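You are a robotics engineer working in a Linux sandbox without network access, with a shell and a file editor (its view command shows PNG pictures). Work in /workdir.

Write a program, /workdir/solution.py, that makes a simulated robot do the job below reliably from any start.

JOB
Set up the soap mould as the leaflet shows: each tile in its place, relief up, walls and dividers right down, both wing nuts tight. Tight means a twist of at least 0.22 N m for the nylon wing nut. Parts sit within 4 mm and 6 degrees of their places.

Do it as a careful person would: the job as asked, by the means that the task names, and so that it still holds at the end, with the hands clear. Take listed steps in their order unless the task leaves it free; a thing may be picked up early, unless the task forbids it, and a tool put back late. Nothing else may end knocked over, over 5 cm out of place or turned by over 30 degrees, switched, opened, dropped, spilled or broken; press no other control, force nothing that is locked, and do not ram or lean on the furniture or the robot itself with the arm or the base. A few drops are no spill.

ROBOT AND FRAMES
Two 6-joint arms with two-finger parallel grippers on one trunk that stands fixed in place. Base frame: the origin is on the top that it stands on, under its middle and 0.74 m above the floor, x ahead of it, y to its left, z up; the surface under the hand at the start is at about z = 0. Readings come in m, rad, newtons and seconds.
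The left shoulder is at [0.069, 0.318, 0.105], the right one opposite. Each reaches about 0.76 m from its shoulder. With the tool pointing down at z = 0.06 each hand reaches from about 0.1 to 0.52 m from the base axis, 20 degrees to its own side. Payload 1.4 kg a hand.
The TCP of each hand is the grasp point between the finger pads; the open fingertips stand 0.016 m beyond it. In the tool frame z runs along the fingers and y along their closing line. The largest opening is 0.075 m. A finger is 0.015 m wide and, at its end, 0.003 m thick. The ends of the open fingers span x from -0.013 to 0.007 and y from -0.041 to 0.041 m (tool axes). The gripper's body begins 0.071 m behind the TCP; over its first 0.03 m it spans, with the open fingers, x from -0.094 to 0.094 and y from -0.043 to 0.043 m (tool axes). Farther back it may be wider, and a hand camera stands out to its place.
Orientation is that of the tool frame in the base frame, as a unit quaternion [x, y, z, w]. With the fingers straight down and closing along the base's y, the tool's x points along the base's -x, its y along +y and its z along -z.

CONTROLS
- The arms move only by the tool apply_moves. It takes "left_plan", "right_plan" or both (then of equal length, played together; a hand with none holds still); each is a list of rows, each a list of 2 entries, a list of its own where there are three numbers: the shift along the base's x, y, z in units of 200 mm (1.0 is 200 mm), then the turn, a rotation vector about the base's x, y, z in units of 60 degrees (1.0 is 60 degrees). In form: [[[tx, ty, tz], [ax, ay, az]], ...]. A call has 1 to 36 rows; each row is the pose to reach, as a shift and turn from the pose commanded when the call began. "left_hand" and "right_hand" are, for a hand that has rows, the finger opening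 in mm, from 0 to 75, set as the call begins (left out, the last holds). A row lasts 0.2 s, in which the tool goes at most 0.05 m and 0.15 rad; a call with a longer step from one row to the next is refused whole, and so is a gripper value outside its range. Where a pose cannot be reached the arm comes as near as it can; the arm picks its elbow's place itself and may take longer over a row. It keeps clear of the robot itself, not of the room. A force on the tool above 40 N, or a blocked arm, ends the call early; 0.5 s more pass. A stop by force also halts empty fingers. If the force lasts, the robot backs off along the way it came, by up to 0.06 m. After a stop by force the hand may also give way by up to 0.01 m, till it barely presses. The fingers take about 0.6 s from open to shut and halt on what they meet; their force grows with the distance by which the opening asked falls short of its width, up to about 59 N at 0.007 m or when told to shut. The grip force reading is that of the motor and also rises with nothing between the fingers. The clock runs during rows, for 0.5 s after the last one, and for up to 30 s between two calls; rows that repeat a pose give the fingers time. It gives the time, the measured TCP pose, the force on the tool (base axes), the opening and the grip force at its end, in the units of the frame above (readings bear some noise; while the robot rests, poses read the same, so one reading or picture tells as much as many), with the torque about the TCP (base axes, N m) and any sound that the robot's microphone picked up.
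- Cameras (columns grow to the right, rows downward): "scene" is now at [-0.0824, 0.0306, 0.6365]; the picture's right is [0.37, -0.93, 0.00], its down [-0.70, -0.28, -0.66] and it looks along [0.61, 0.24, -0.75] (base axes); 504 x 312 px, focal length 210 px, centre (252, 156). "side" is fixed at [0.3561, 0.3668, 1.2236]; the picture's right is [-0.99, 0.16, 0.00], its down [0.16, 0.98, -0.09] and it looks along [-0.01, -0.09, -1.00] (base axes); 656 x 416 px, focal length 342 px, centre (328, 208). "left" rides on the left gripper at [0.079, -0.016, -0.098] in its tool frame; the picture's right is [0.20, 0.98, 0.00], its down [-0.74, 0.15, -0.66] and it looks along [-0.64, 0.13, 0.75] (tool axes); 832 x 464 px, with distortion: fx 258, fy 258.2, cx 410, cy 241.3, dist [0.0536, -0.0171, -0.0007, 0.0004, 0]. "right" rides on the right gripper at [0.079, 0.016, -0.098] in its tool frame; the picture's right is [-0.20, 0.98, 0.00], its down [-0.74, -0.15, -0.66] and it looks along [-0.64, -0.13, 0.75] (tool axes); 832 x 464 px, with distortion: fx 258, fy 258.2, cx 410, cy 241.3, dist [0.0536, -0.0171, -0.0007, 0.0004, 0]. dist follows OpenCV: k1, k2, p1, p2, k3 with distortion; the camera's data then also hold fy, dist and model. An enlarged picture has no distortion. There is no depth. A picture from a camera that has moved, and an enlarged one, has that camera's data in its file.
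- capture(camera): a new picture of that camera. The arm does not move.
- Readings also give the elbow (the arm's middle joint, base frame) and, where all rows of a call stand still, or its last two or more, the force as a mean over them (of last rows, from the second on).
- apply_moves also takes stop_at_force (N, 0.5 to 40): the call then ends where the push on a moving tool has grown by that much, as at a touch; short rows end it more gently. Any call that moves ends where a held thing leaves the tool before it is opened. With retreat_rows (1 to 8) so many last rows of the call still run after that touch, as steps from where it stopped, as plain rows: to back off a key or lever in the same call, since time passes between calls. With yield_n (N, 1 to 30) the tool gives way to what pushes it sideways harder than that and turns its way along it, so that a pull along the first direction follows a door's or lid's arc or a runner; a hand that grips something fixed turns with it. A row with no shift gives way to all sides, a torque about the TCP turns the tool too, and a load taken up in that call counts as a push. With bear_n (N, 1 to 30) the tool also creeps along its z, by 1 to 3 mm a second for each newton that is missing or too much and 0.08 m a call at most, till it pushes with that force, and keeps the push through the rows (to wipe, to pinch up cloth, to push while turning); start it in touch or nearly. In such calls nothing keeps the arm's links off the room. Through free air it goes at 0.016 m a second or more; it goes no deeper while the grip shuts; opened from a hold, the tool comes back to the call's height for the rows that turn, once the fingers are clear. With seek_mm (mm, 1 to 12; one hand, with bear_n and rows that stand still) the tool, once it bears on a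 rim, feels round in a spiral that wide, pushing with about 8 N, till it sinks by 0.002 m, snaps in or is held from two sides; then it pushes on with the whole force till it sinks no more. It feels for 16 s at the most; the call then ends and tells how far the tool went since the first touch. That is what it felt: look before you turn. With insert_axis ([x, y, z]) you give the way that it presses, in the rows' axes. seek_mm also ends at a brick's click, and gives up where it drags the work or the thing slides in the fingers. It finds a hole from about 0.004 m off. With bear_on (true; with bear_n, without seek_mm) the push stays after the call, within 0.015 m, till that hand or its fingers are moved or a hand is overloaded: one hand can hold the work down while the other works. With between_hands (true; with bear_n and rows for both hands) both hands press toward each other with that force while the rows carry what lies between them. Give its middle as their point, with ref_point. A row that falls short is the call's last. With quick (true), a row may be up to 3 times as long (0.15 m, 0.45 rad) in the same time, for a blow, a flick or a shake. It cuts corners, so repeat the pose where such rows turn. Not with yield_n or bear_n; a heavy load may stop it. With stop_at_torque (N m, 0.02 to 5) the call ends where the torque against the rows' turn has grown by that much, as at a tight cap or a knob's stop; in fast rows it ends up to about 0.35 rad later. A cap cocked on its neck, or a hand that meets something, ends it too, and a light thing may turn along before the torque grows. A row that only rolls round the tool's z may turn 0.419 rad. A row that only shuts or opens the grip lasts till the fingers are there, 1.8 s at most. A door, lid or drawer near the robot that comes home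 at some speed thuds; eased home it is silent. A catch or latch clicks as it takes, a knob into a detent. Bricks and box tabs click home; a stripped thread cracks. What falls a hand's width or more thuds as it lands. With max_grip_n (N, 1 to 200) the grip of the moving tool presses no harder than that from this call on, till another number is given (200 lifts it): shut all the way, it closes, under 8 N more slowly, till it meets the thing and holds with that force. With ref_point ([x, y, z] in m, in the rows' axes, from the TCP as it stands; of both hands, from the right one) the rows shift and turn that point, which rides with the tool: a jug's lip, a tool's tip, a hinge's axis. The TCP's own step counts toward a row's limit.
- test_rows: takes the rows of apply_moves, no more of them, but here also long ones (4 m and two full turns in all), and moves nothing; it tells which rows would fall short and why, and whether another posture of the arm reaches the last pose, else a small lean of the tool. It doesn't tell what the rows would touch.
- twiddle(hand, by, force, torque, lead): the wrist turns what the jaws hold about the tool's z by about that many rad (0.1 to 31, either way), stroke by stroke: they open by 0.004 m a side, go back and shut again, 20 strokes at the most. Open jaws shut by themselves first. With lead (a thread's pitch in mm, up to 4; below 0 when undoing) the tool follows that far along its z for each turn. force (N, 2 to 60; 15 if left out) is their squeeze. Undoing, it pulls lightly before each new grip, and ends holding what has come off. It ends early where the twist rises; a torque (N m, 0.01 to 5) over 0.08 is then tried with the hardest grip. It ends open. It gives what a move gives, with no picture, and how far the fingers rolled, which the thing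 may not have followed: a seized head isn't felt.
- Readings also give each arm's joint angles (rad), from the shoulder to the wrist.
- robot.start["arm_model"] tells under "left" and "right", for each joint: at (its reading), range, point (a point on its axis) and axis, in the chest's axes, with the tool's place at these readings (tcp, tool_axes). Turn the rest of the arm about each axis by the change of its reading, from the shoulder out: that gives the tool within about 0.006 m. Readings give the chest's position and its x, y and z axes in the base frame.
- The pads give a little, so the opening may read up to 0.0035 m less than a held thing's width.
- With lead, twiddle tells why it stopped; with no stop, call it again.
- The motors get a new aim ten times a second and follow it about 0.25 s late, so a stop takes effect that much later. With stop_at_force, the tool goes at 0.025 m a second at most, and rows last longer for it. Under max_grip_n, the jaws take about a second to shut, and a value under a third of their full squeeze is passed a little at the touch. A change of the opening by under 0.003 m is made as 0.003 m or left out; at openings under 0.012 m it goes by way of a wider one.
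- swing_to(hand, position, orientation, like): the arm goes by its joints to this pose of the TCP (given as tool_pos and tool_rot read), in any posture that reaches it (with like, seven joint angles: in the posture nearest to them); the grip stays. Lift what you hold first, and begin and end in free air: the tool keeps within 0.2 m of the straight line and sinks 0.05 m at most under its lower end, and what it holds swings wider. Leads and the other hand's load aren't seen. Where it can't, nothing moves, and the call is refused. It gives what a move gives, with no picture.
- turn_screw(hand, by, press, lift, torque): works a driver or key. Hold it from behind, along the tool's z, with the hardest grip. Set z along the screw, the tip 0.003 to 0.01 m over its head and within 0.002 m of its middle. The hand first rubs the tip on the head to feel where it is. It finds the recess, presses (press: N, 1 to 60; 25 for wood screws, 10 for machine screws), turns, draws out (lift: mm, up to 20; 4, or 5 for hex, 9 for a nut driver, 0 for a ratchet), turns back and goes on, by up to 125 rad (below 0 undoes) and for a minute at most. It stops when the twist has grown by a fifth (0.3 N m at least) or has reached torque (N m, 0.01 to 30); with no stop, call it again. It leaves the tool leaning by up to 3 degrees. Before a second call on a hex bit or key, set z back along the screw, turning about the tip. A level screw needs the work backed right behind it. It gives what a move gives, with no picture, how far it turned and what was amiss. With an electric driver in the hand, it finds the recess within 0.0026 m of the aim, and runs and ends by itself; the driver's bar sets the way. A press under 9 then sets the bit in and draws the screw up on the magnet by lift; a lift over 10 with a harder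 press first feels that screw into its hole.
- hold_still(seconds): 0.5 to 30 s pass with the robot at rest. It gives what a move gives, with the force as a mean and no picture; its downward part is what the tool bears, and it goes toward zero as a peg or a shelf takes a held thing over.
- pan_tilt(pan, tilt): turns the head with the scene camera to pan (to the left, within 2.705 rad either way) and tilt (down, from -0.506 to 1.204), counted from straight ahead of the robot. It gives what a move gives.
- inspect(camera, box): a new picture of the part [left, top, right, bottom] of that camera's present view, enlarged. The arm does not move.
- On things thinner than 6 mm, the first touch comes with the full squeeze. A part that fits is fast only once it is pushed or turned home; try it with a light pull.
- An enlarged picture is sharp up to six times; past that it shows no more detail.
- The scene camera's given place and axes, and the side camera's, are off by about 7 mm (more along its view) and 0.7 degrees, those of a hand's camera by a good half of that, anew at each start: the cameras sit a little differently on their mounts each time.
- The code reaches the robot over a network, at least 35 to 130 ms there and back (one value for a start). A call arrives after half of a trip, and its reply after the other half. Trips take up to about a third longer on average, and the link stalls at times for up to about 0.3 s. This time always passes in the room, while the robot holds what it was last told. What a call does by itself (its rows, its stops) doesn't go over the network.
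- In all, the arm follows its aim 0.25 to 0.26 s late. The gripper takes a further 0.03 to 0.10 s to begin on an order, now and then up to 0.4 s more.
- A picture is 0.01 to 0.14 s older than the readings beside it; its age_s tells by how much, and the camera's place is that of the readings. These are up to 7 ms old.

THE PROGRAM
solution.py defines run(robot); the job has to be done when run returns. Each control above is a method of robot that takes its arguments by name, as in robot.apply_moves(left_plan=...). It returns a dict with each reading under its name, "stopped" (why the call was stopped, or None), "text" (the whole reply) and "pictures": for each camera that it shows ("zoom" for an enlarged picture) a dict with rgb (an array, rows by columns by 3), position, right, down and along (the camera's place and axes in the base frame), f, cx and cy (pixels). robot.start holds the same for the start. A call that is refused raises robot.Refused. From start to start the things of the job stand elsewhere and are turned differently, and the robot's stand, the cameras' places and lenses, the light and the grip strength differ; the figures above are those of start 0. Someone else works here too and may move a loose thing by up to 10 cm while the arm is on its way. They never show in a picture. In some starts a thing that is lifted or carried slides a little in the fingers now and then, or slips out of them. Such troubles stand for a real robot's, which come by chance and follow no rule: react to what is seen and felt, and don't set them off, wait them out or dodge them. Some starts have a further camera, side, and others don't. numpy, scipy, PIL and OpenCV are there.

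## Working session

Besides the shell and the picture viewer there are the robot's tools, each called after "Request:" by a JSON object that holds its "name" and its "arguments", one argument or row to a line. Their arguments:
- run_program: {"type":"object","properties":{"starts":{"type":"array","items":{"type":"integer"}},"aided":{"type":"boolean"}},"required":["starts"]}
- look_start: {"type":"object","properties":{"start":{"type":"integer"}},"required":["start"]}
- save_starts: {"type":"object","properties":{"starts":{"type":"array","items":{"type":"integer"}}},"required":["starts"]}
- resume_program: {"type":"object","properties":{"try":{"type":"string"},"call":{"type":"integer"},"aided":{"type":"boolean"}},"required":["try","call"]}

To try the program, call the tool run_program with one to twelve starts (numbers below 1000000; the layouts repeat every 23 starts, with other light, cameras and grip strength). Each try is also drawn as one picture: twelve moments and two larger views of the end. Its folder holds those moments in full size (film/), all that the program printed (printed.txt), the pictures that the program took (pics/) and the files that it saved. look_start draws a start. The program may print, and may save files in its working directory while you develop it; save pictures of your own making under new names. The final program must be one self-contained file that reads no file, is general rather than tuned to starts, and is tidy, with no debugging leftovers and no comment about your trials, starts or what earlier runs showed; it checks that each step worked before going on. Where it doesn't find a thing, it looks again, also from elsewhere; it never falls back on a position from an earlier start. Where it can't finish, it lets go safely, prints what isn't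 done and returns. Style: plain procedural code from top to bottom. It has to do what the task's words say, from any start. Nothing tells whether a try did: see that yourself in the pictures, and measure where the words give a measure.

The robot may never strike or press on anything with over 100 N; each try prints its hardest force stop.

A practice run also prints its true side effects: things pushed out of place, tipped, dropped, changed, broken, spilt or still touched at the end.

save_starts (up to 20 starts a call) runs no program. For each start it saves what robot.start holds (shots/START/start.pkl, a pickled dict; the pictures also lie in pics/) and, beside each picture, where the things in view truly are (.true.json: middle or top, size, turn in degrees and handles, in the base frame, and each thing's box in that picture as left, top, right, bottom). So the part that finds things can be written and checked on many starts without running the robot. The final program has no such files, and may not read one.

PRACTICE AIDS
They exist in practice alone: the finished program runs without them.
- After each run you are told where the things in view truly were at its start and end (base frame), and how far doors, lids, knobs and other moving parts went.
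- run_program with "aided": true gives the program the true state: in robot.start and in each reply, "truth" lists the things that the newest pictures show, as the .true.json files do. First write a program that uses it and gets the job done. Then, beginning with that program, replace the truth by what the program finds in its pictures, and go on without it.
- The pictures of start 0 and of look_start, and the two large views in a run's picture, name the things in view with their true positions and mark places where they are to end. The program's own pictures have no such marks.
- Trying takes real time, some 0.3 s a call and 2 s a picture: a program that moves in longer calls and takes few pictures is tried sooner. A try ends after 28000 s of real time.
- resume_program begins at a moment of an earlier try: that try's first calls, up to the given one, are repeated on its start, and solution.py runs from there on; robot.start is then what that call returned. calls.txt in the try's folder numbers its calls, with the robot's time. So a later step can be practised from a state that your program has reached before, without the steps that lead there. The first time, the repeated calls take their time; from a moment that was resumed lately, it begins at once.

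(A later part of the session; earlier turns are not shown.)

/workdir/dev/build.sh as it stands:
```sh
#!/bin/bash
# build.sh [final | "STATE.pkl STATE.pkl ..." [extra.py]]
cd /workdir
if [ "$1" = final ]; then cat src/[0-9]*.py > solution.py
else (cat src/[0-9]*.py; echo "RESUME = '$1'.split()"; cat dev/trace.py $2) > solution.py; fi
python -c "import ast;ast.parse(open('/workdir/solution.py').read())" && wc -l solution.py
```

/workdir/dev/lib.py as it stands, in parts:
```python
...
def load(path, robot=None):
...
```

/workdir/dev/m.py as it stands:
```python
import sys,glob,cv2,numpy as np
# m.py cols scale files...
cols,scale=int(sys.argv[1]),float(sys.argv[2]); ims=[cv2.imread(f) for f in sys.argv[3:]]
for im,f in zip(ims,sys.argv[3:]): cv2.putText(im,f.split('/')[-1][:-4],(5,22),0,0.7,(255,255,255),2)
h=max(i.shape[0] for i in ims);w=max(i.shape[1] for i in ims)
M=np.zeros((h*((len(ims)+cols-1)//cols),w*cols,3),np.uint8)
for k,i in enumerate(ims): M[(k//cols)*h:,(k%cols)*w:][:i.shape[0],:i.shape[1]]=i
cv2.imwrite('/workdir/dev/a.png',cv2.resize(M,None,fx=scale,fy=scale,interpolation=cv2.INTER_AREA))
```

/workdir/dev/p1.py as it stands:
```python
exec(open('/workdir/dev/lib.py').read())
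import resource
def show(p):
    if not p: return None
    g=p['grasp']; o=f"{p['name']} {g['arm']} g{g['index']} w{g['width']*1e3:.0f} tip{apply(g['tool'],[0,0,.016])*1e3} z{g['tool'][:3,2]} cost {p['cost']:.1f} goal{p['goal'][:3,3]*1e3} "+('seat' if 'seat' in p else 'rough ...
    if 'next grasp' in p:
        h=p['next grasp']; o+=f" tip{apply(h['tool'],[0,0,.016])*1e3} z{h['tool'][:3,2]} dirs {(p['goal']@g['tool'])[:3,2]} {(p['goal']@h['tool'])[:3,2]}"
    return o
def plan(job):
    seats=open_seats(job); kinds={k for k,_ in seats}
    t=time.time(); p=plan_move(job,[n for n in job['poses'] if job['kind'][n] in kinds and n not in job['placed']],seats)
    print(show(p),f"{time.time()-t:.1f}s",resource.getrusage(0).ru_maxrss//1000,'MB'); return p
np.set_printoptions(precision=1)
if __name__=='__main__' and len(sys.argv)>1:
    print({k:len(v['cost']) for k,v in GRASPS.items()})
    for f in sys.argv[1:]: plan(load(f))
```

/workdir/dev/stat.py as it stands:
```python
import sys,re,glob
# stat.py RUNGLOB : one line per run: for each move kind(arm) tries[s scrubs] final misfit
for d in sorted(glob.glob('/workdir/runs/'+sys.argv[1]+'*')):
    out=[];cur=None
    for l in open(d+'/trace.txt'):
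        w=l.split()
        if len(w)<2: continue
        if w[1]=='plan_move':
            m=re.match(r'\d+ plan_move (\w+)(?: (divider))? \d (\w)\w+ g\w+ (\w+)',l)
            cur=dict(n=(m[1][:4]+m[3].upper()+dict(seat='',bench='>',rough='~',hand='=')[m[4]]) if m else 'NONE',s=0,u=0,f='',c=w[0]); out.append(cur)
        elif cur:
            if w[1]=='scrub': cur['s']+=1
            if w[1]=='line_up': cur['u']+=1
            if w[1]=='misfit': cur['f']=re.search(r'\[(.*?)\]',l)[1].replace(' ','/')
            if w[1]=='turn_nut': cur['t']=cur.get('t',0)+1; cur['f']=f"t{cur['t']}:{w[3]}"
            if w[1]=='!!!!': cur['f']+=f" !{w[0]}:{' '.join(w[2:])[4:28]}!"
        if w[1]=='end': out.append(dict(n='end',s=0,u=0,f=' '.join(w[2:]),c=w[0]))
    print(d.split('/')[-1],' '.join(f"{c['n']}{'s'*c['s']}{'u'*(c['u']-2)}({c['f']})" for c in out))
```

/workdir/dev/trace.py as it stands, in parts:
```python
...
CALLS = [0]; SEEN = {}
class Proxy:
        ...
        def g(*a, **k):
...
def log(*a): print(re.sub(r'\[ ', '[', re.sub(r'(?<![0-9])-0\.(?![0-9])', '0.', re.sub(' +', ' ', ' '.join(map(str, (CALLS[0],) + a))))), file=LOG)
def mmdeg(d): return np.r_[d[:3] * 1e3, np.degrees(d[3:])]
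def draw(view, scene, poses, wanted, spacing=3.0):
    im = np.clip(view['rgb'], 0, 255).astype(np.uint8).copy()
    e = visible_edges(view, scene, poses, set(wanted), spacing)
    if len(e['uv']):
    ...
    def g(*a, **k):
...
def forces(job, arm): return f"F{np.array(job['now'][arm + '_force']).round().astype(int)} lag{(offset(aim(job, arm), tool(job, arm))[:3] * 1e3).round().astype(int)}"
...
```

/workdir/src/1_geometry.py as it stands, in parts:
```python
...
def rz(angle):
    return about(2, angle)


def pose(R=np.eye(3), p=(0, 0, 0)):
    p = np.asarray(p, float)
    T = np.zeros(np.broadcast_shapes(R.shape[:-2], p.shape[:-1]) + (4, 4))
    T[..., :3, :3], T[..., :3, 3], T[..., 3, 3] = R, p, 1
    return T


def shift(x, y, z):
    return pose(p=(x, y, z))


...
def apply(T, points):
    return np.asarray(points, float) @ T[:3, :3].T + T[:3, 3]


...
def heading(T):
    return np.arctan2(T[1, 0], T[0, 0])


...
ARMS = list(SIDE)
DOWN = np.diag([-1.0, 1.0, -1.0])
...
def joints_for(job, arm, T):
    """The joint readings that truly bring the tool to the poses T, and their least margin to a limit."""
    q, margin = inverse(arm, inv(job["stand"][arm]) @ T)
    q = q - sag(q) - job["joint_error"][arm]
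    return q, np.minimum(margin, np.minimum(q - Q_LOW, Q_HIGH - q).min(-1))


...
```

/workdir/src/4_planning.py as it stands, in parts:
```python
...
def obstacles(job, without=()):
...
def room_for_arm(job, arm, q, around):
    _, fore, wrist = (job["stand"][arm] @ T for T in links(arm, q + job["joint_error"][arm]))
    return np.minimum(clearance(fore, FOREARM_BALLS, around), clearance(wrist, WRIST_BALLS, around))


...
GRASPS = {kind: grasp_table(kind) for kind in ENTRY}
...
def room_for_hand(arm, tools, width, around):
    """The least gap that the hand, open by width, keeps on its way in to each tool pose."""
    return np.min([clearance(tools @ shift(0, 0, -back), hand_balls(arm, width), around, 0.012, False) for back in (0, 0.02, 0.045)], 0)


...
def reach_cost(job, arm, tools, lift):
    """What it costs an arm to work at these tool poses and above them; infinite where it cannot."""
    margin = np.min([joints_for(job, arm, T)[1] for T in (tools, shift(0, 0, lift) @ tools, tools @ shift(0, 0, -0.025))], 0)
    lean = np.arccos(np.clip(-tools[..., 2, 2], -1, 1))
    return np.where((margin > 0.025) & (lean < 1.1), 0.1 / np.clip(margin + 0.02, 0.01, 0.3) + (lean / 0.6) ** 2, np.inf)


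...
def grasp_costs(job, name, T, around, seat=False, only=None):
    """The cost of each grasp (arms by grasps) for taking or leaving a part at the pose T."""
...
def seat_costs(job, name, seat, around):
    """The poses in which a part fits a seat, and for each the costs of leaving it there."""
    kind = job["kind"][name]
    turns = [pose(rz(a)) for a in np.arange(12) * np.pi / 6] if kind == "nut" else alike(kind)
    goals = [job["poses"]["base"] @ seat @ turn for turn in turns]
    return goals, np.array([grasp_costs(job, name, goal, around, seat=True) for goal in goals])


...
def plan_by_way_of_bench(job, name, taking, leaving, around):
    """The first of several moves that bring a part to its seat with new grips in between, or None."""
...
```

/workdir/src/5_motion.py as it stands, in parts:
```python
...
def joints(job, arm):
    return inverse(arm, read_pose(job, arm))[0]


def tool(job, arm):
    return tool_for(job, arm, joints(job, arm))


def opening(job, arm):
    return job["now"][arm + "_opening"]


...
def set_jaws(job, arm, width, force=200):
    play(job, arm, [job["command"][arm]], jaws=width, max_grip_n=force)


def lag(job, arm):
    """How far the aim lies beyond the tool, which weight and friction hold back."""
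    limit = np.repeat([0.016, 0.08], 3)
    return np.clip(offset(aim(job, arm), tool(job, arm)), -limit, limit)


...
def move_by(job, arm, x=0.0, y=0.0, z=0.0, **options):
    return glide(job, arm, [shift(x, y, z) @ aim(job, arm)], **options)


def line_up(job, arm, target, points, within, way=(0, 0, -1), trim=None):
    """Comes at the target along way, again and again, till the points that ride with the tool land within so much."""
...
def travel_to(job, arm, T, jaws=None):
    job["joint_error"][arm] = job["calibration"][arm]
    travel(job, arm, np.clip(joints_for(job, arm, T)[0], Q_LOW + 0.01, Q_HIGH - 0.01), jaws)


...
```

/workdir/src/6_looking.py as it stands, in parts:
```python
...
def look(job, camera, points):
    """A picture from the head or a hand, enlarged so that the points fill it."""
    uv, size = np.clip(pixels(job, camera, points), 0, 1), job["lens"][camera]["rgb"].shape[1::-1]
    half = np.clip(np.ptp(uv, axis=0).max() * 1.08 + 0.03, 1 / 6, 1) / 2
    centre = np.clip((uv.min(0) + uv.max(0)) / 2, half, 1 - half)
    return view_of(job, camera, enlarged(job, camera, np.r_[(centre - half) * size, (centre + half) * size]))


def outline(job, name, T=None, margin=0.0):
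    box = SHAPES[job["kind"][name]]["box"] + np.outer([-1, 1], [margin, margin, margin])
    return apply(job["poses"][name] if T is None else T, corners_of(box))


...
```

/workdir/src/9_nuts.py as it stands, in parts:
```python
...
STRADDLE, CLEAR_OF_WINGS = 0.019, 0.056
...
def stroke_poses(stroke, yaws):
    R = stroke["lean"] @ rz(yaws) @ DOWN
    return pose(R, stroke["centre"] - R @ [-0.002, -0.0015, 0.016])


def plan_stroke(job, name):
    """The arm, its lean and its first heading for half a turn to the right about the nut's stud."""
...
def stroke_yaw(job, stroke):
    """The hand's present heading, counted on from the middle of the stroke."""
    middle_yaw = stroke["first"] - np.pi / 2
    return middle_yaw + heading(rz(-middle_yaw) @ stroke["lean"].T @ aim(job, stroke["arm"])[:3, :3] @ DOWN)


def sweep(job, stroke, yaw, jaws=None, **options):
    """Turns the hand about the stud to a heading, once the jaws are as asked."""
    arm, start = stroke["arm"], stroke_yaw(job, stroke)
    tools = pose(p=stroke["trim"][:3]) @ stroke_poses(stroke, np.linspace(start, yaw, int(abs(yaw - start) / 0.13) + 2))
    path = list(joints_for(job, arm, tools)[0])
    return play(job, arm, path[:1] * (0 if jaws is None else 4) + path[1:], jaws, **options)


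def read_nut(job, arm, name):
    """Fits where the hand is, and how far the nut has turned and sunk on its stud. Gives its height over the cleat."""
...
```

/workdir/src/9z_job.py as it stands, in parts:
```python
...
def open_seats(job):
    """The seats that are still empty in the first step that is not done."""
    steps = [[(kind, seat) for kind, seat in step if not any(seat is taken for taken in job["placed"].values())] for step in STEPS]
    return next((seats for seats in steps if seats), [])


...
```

View /workdir/dev/a.png

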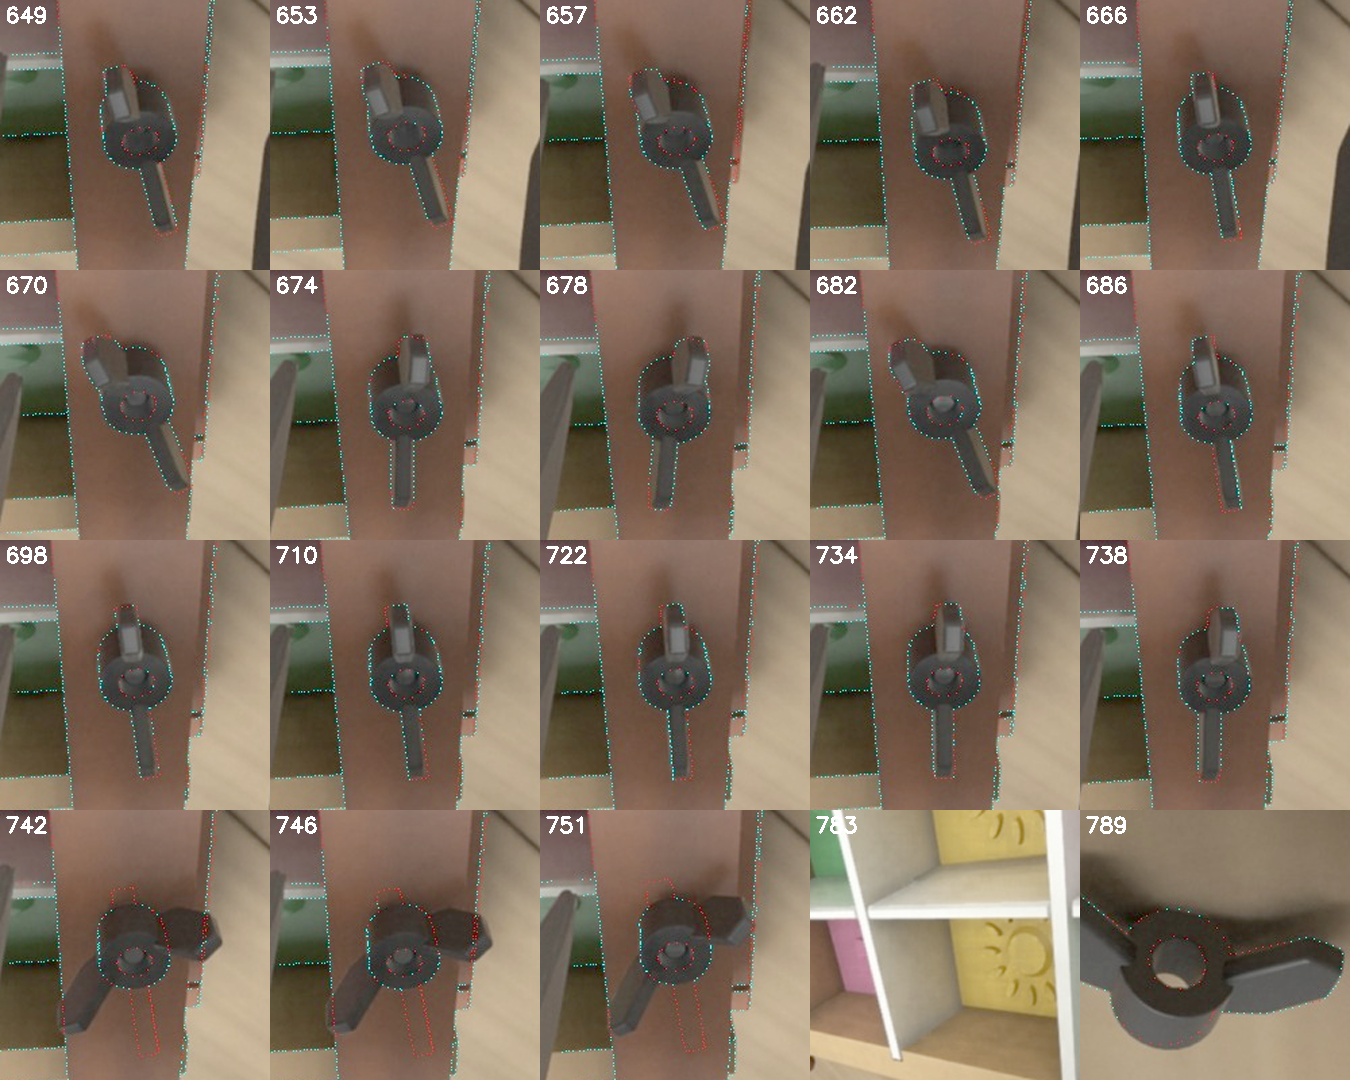

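```bash
cd /workdir; cp runs/037_start56/state_0640.pkl dev/state_0698.pkl; cat > dev/exp9.py <<'EOF'

def EXPERIMENT(job):
    robot = job['robot']; name = 'nut 1'
    job['now'] = dict(job['now'], **robot.start); job['command']['left'] = joints(job, 'left'); job['adrift'].add('left')
    move_by(job, 'left', z=0.03)
    stroke = plan_stroke(job, name); arm, first = stroke['arm'], stroke['first']
    start = stroke_poses(stroke, first - np.pi / 2)
    travel_to(job, arm, shift(0, 0, 0.03) @ start, CLEAR_OF_WINGS)
    job['poses'][name] = pose(rz(np.radians(48)), job['poses'][name][:3, 3] - [0, 0, 0.003])
    read_nut(job, arm, name)
    line_up(job, arm, start, stroke['centre'][None], 0.0015)
    stroke['trim'] = lag(job, arm)
    def report(tag):
        T = tool(job, arm); off = apply(T, [-0.002, -0.0015, 0.016]) - stroke['centre']
        log('##', tag, f"yaw {np.degrees(stroke_yaw(job, stroke)):.0f} true {np.degrees(heading(T[:3, :3] @ DOWN)):.0f} off {off * 1e3} tool {off @ T[:3, :3] * 1e3} {forces(job, arm)} tq {job['now'][arm + '_wrist_torque'][2]:.2f} grip {job['now'][arm + '_finger_force']} {opening(job, arm) * 1e3:.1f}")
        v = look(job, arm, outline(job, name, margin=0.012))
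        cv2.imwrite(f'm_{CALLS[0]:04d}_{tag}.jpg', np.clip(v['rgb'], 0, 255).astype(np.uint8)[..., ::-1])
    sweep(job, stroke, first); report('start')
    for n in range(2):
        stroke['trim'] = (stroke['trim'] + lag(job, arm)) / 2
        sweep(job, stroke, first, STRADDLE); report('shut')
        for k in range(1, 7):
            sweep(job, stroke, first - k * np.pi / 6); report('fwd')
        set_jaws(job, arm, CLEAR_OF_WINGS)
        read_nut(job, arm, name)
        for k in range(5, -1, -1):
            sweep(job, stroke, first - k * np.pi / 6); report('back')
EOF
dev/build.sh dev/state_0698.pkl dev/exp9.py
```

```text
2540 solution.py
```

Request:
{"name": "resume_program", "arguments": {
  "try": "037_start56",
  "call": 98
}}

```text
start 56: the program ran to its end; ended at 327 s after 63 calls; force stops 0; side effects: none; picture: runs/038_start56/film.png
truly, at the start (base frame, m): mould base middle [0.273, 0.107, 0.047], turned -48.0 degrees; flower tile middle [0.38, -0.132, 0.007], turned -134.0 degrees; sun tile middle [0.533, -0.169, 0.007], turned -3.0 degrees; leaf tile middle [0.443, -0.289, 0.007], turned 149.0 degrees; leaf tile middle [0.491, -0.072, 0.007], turned 29.0 degrees; sun tile middle [0.299, -0.257, 0.007], turned -14.0 degrees; flower tile middle [0.561, -0.287, 0.007], turned -88.0 degrees; long divider middle [0.356, 0.416, 0.03], turned 6.0 degrees; side wall middle [0.406, 0.318, 0.025], turned -3.0 degrees; end block middle [0.195, -0.123, 0.025], turned 119.0 degrees; short divider middle [0.282, 0.457, 0.03], turned 6.0 degrees; clamp cleat middle [0.098, 0.494, 0.012], turned 129.0 degrees; side wall middle [0.367, 0.361, 0.025], turned 2.0 degrees; end block middle [0.24, -0.381, 0.025], turned 146.0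 degrees; short divider middle [0.421, 0.471, 0.03], turned 6.0 degrees; clamp cleat middle [0.454, 0.574, 0.012], turned -96.0 degrees
truly, at the end (base frame, m): mould base middle [0.273, 0.107, 0.047], turned -48.0 degrees; flower tile middle [0.38, -0.132, 0.007], turned -134.0 degrees; sun tile middle [0.533, -0.169, 0.007], turned -3.0 degrees; leaf tile middle [0.443, -0.289, 0.007], turned 149.0 degrees; leaf tile middle [0.491, -0.072, 0.007], turned 29.0 degrees; sun tile middle [0.253, 0.09, 0.025], turned -48.0 degrees; flower tile middle [0.561, -0.287, 0.007], turned -88.0 degrees; long divider middle [0.356, 0.416, 0.03], turned 6.0 degrees; side wall middle [0.406, 0.318, 0.025], turned -3.0 degrees; end block middle [0.195, -0.123, 0.025], turned 119.0 degrees; short divider middle [0.282, 0.457, 0.03], turned 6.0 degrees; clamp cleat middle [0.098, 0.494, 0.012], turned 129.0 degrees; side wall middle [0.367, 0.361, 0.025], turned 2.0 degrees; end block middle [0.24, -0.381, 0.025], turned 146.0 degrees; short divider middle [0.421, 0.471, 0.03], turned 6.0 degrees; clamp cleat middle [0.454, 0.574, 0.012], turned -96.0 degrees
```

Request:
{"name": "resume_program", "arguments": {
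  "try": "037_start56",
  "call": 698
}}

```text
start 56: the program ran to its end; ended at 1407 s after 64 calls; force stops 0; side effects: none; picture: runs/039_start56/film.png
truly, at the start (base frame, m): mould base middle [0.273, 0.107, 0.047], turned -48.0 degrees; flower tile middle [0.38, -0.132, 0.007], turned -134.0 degrees; sun tile middle [0.533, -0.169, 0.007], turned -3.0 degrees; leaf tile middle [0.443, -0.289, 0.007], turned 149.0 degrees; leaf tile middle [0.491, -0.072, 0.007], turned 29.0 degrees; sun tile middle [0.299, -0.257, 0.007], turned -14.0 degrees; flower tile middle [0.561, -0.287, 0.007], turned -88.0 degrees; long divider middle [0.356, 0.416, 0.03], turned 6.0 degrees; side wall middle [0.406, 0.318, 0.025], turned -3.0 degrees; end block middle [0.195, -0.123, 0.025], turned 119.0 degrees; short divider middle [0.282, 0.457, 0.03], turned 6.0 degrees; clamp cleat middle [0.098, 0.494, 0.012], turned 129.0 degrees; side wall middle [0.367, 0.361, 0.025], turned 2.0 degrees; end block middle [0.24, -0.381, 0.025], turned 146.0 degrees; short divider middle [0.421, 0.471, 0.03], turned 6.0 degrees; clamp cleat middle [0.454, 0.574, 0.012], turned -96.0 degrees
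truly, at the end (base frame, m): mould base middle [0.267, 0.104, 0.047], turned -51.0 degrees; flower tile middle [0.2, 0.143, 0.025], turned 129.0 degrees; sun tile middle [0.288, 0.12, 0.025], turned 129.0 degrees; leaf tile middle [0.293, 0.03, 0.025], turned -51.0 degrees; leaf tile middle [0.242, 0.177, 0.025], turned 129.0 degrees; sun tile middle [0.247, 0.087, 0.025], turned -51.0 degrees; flower tile middle [0.334, 0.064, 0.025], turned -51.0 degrees; long divider middle [0.268, 0.103, 0.043], turned -51.0 degrees; side wall middle [0.312, 0.141, 0.043], turned -51.0 degrees; end block middle [0.19, 0.199, 0.043], turned 129.0 degrees; short divider middle [0.245, 0.132, 0.043], turned -140.0 degrees; clamp cleat middle [0.19, 0.198, 0.07], turned 129.0 degrees; side wall middle [0.222, 0.066, 0.043], turned 129.0 degrees; end block middle [0.345, 0.008, 0.043], turned -51.0 degrees; short divider middle [0.291, 0.075, 0.043], turned 40.0 degrees; clamp cleat middle [0.345, 0.009, 0.07], turned -51.0 degrees
```

```bash
cd /workdir; grep '##\|read_nut\|STOP' runs/039*/trace.txt | grep -v fit | cut -c1-150; python dev/m.py 7 0.24 runs/039_start56/m_*.jpg
```

```text
702 read_nut None
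705 ## start yaw 30 true 30 off [1. 0.6 0.1] tool [-1.2 0. -0.1] F[4 -4 1] lag[1 0 4] tq -0.01 grip 0.1 56.1
707 ## shut yaw 30 true 30 off [10.8 -6.3 1.1] tool [-6.2 -10.9 0.2] F[3 -3 0] lag[-9 7 3] tq 0.01 grip 1.3 19.5
709 ## fwd yaw 0 true 2 off [14.9 -6.3 6.5] tool [-15.3 -7.1 -4.4] F[2 0 0] lag[-13 6 -2] tq 0.08 grip 1.1 19.2
711 ## fwd yaw -30 true -29 off [18.6 -11.9 7.1] tool [-22.9 -1.6 -3.6] F[-1 0 -3] lag[-16 12 -2] tq 0.09 grip 0.2 19.2
713 ## fwd yaw -60 true -60 off [20.3 -18.2 8.6] tool [-27.1 8.4 -3.6] F[2 -4 0] lag[-18 18 -4] tq 0.10 grip 0.1 19.2
715 ## fwd yaw -90 true -90 off [18.2 -23.9 9.2] tool [-24.8 18.9 -3.5] F[5 -7 3] lag[-16 23 -5] tq 0.08 grip 0.1 18.9
717 ## fwd yaw -120 true -121 off [16.1 -22.3 8.9] tool [-11.5 26.3 -4.1] F[5 -6 3] lag[-14 22 -4] tq 0.06 grip 0.0 18.9
719 ## fwd yaw -150 true -150 off [12.8 -15. 7.8] tool [3.8 20.3 -5. ] F[2 -2 0] lag[-11 15 -3] tq 0.03 grip 0.0 18.9
722 read_nut 4.0 yaw 62
723 ## back yaw -120 true -121 off [25.7 -7.7 10.3] tool [6.5 27.4 -5.8] F[4 -2 -2] lag[-23 8 -6] tq -0.05 grip 0.0 55.5
725 ## back yaw -90 true -91 off [23.7 5.8 9. ] tool [5.8 24.7 -6. ] F[3 3 0] lag[-21 -5 -5] tq -0.09 grip 0.1 55.5
727 ## back yaw -60 true -61 off [16. 17.2 7.7] tool [6.8 23. -5.9] F[0 6 -2] lag[-14 -16 -3] tq -0.01 grip 0.0 55.5
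729 ## back yaw -30 true -31 off [6.4 21.8 6.7] tool [5.4 22.3 -5.7] F[3 1 4] lag[-5 -20 -3] tq -0.03 grip 0.1 55.5
731 ## back yaw 0 true -1 off [-0.9 22.5 6.3] tool [1.2 22.7 -5.6] F[0 5 0] lag[2 -21 -2] tq -0.08 grip 0.0 55.5
733 ## back yaw 30 true 28 off [-13.3 19.8 6.6] tool [2.2 23.9 -6.2] F[0 2 4] lag[14 -18 -3] tq -0.04 grip 0.0 55.5
735 ## shut yaw 30 true 29 off [-4.2 6.1 5.4] tool [0.6 7.3 -5.6] F[-3 4 0] lag[11 -13 -5] tq 0.00 grip 0.0 18.3
737 ## fwd yaw 0 true 1 off [-0.6 3.7 5. ] tool [0.4 3.6 -5.1] F[-3 2 0] lag[8 -11 -4] tq -0.04 grip 0.1 18.6
739 ## fwd yaw -30 true -29 off [7.3 -3.7 5.5] tool [-8.5 0.3 -4.9] F[0 2 1] lag[0 -4 -5] tq 0.04 grip 0.4 18.6
741 ## fwd yaw -60 true -59 off [7.5 -6.3 6. ] tool [-9.7 3.3 -5.3] F[2 -3 2] lag[0 -1 -5] tq 0.05 grip 0.9 18.6
743 ## fwd yaw -90 true -90 off [7.1 -9.4 6.6] tool [-9.9 7.4 -5.6] F[2 -4 6] lag[1 1 -6] tq 0.03 grip 0.8 18.6
745 ## fwd yaw -120 true -120 off [5.5 -10.4 6.8] tool [-6.5 10.4 -5.8] F[-1 -2 4] lag[2 2 -6] tq 0.07 grip 0.2 18.6
747 ## fwd yaw -150 true -149 off [8.9 -5.9 7.1] tool [4.8 10.1 -6.2] F[0 1 3] lag[-1 -2 -6] tq 0.04 grip 0.2 18.6
750 read_nut 5.3 yaw 22
751 ## back yaw -120 true -121 off [6.5 -6.6 2.1] tool [-2.4 9.1 -1.4] F[-2 3 -1] lag[1 -1 -1] tq -0.03 grip 0.1 55.5
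753 ## back yaw -90 true -91 off [6.2 -7.7 2.8] tool [-7.7 6.5 -2. ] F[-3 3 -2] lag[1 0 -2] tq -0.07 grip 0.0 55.5
755 ## back yaw -60 true -61 off [6.5 -7.6 3. ] tool [-10. 2. -2.2] F[-4 4 -2] lag[1 0 -2] tq -0.04 grip 0.0 55.5
757 ## back yaw -30 true -31 off [7.6 -8.1 3. ] tool [-10.9 -3.1 -2.1] F[-1 1 -1] lag[0 0 -2] tq -0.03 grip 0.1 55.5
759 ## back yaw 0 true -1 off [6.9 -8.5 -4.6] tool [-6.8 -8.2 5.2] F[1 -1 0] lag[1 1 5] tq -0.03 grip 0.2 55.5
761 ## back yaw 30 true 29 off [6.7 -7.8 -3.7] tool [-2. -9.8 4.3] F[2 -2 1] lag[1 0 5] tq -0.03 grip 0.1 55.5
```

View /workdir/dev/a.png

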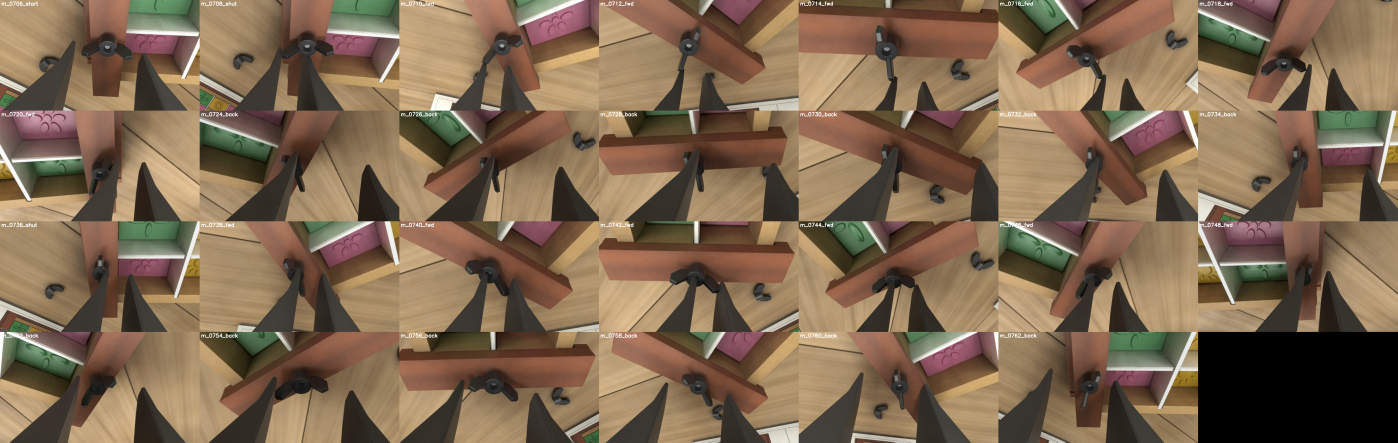

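```bash
cd /workdir; python dev/m.py 3 0.55 runs/039_start56/fit_0702* runs/039_start56/m_07{06,08,10,14,20,24,36,42}*.jpg; grep 'line_up\|fit read' runs/039*/trace.txt | cut -c1-170
```

```text
702 fit read_nut x4 left 0.83/878 [7. 4. 1.1 -0.1 0.2 1.7] | nut 1 0.25/107 [0.1 0.2 0.7 0.4 -0.4 1.1]
704 line_up [0.2 0.3 -1.6 0. 0.1 -0.1] F[2 -2 1] lag[2 1 4]
722 fit read_nut x4 left 0.80/1077 [7.9 1.8 -0.3 -0.3 -0.4 2.2] | nut 1 0.55/55 [0. 0.1 0. -1.1 -2.1 0.7]
750 fit read_nut x2 left 0.82/1041 [-0.5 3. 0.5 0.2 0.2 0.4] | nut 1 0.62/85 [-0.2 0. 1. 0.7 2.9 -0.4]
```

View /workdir/dev/a.png

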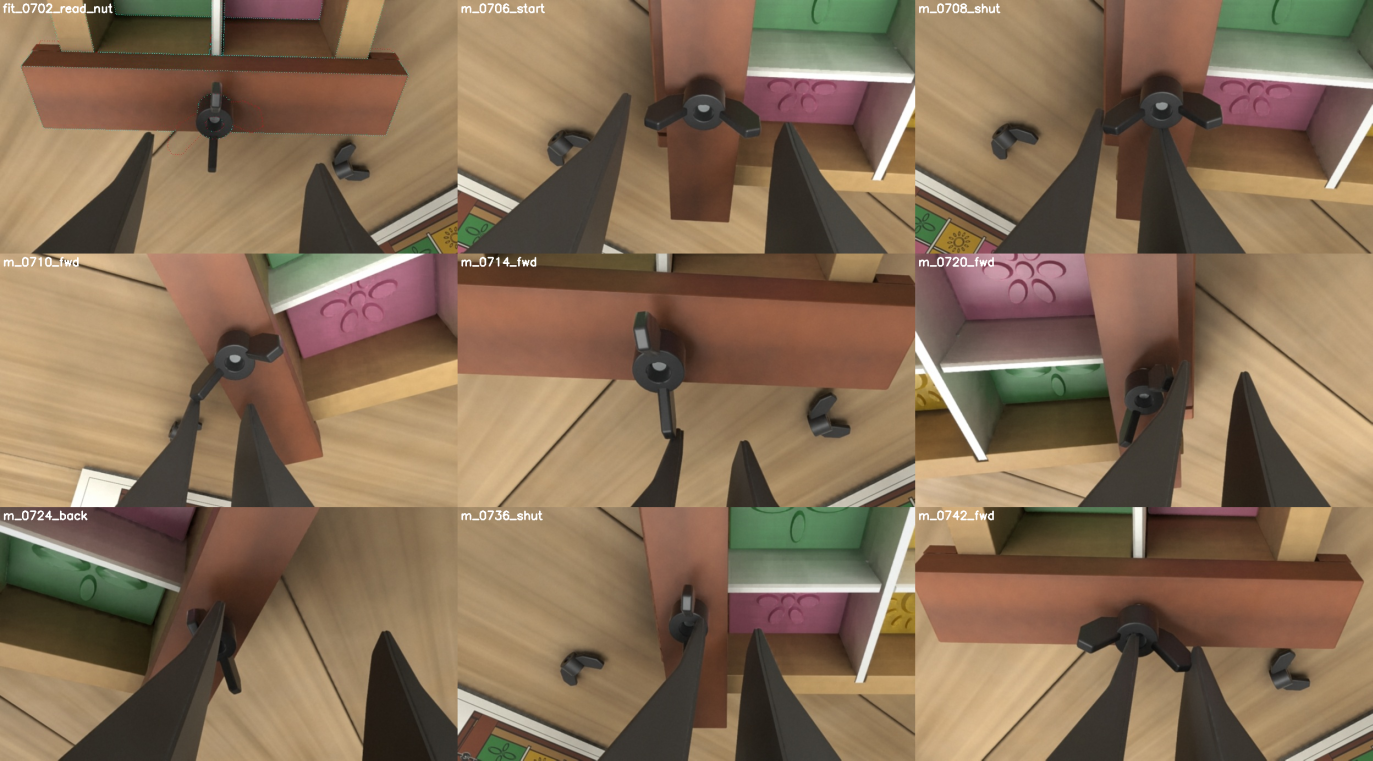

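```bash
cd /workdir; cat > dev/x.py <<'EOF'
exec(open('/workdir/dev/p1.py').read())
job=load('runs/036_start54/state_0673.pkl')
seats=open_seats(job); name='nut 1'; around=obstacles(job,[name])
goals,leaving=seat_costs(job,name,seats[0][1],around)
print(goals[0][:3,3],leaving.min((0,2)), np.isfinite(leaving).sum((0,2)))
taking=grasp_costs(job,name,job['poses'][name],around); print(taking.min(1),np.isfinite(taking).sum(1))
tab=GRASPS['nut']
for arm in ARMS:
    tools=np.array([g@tab['tool'] for g in goals]).reshape(-1,4,4)
    c=reach_cost(job,arm,tools,0.014); k=np.isfinite(c); print(arm,k.sum(),c.min())
    if k.any():
        r=room_for_hand(arm,tools[k],0.038,around); ra=room_for_arm(job,arm,joints_for(job,arm,tools[k])[0],around); print(r.max(),ra.max(),np.minimum(r,ra-0.006).max())
print(np.isfinite(leaving).any(0).nonzero(), np.isfinite(taking).nonzero())
print(plan_by_way_of_bench(job,name,taking,leaving.min(0),around))
EOF
python dev/x.py; python dev/stat.py 034_start54
```

```text
[ 0.4 -0.1  0.1] [1.1 0.9] [ 68 110]
[0.8 2.5] [12  1]
left 74 0.7582963555042188
0.012 0.04 0.012
right 116 0.5224622688210095
0.012 0.04 0.012
(array([0, 0, 0, 0, 0, 0, 0, 0, 0, 0, 0, 0, 0, 0, 0, 0, 0, 0, 0, 0, 0, 0, 0, 0, 0, 0, 1, 1, 1, 1, 1, 1, 1, 1, 1, 1, 1, 1, 1, 1, 1, 1, 1, 1, 1, 1, 1, 1, 1, 1, 1, 1, 1, 1, 1, 1]), array([ 2,  3,  4,  5,  6,  7,  8, 41, 42, 43, 44, 45, 46, 50, 51, 52, 53, 54, 55, 88, 89, 90, 91, 92, 93, 94,  1,  2,  3,  4,  5,  6,  7,  8, 41, 42, 43, 44, 45, 46, 47, 49, 50, 51, 52, 53, 54, 55,
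       88, 89, 90, 91, 92, 93, 94, 95])) (array([0, 0, 0, 0, 0, 0, 0, 0, 0, 0, 0, 0, 1]), array([12, 13, 14, 15, 16, 58, 59, 60, 61, 62, 63, 64, 58]))
None
034_start54 sunR(0.4/-0.1) leafR( !97:leaf is not where it was!) leafR(0.5/0./) sunR(0.9/-0.2) flowR(0.3/0.2) leafR(0.5/0.2) flowR(0.5/0.2) wallL(0.2/0.3) wallL(0.4/0./) blocR(0.3/1.3) blocR() blocRs(2.1/0.8) longL(0.9/0./) shorL(1.2/0.6) shorL(1.2/0.5) cleaL( !468:cleat is not where it wa!) cleaL(0.7/0.2) cleaL(1./0.2) nutR() nutLsuu(t13:0.45) NONE( !640:ay is found to take the !) NONE( !652:ay is found to take the !) NONE( !662:ay is found to take the !) NONE( !672:ay is found to take the !) end(real=2001)
```

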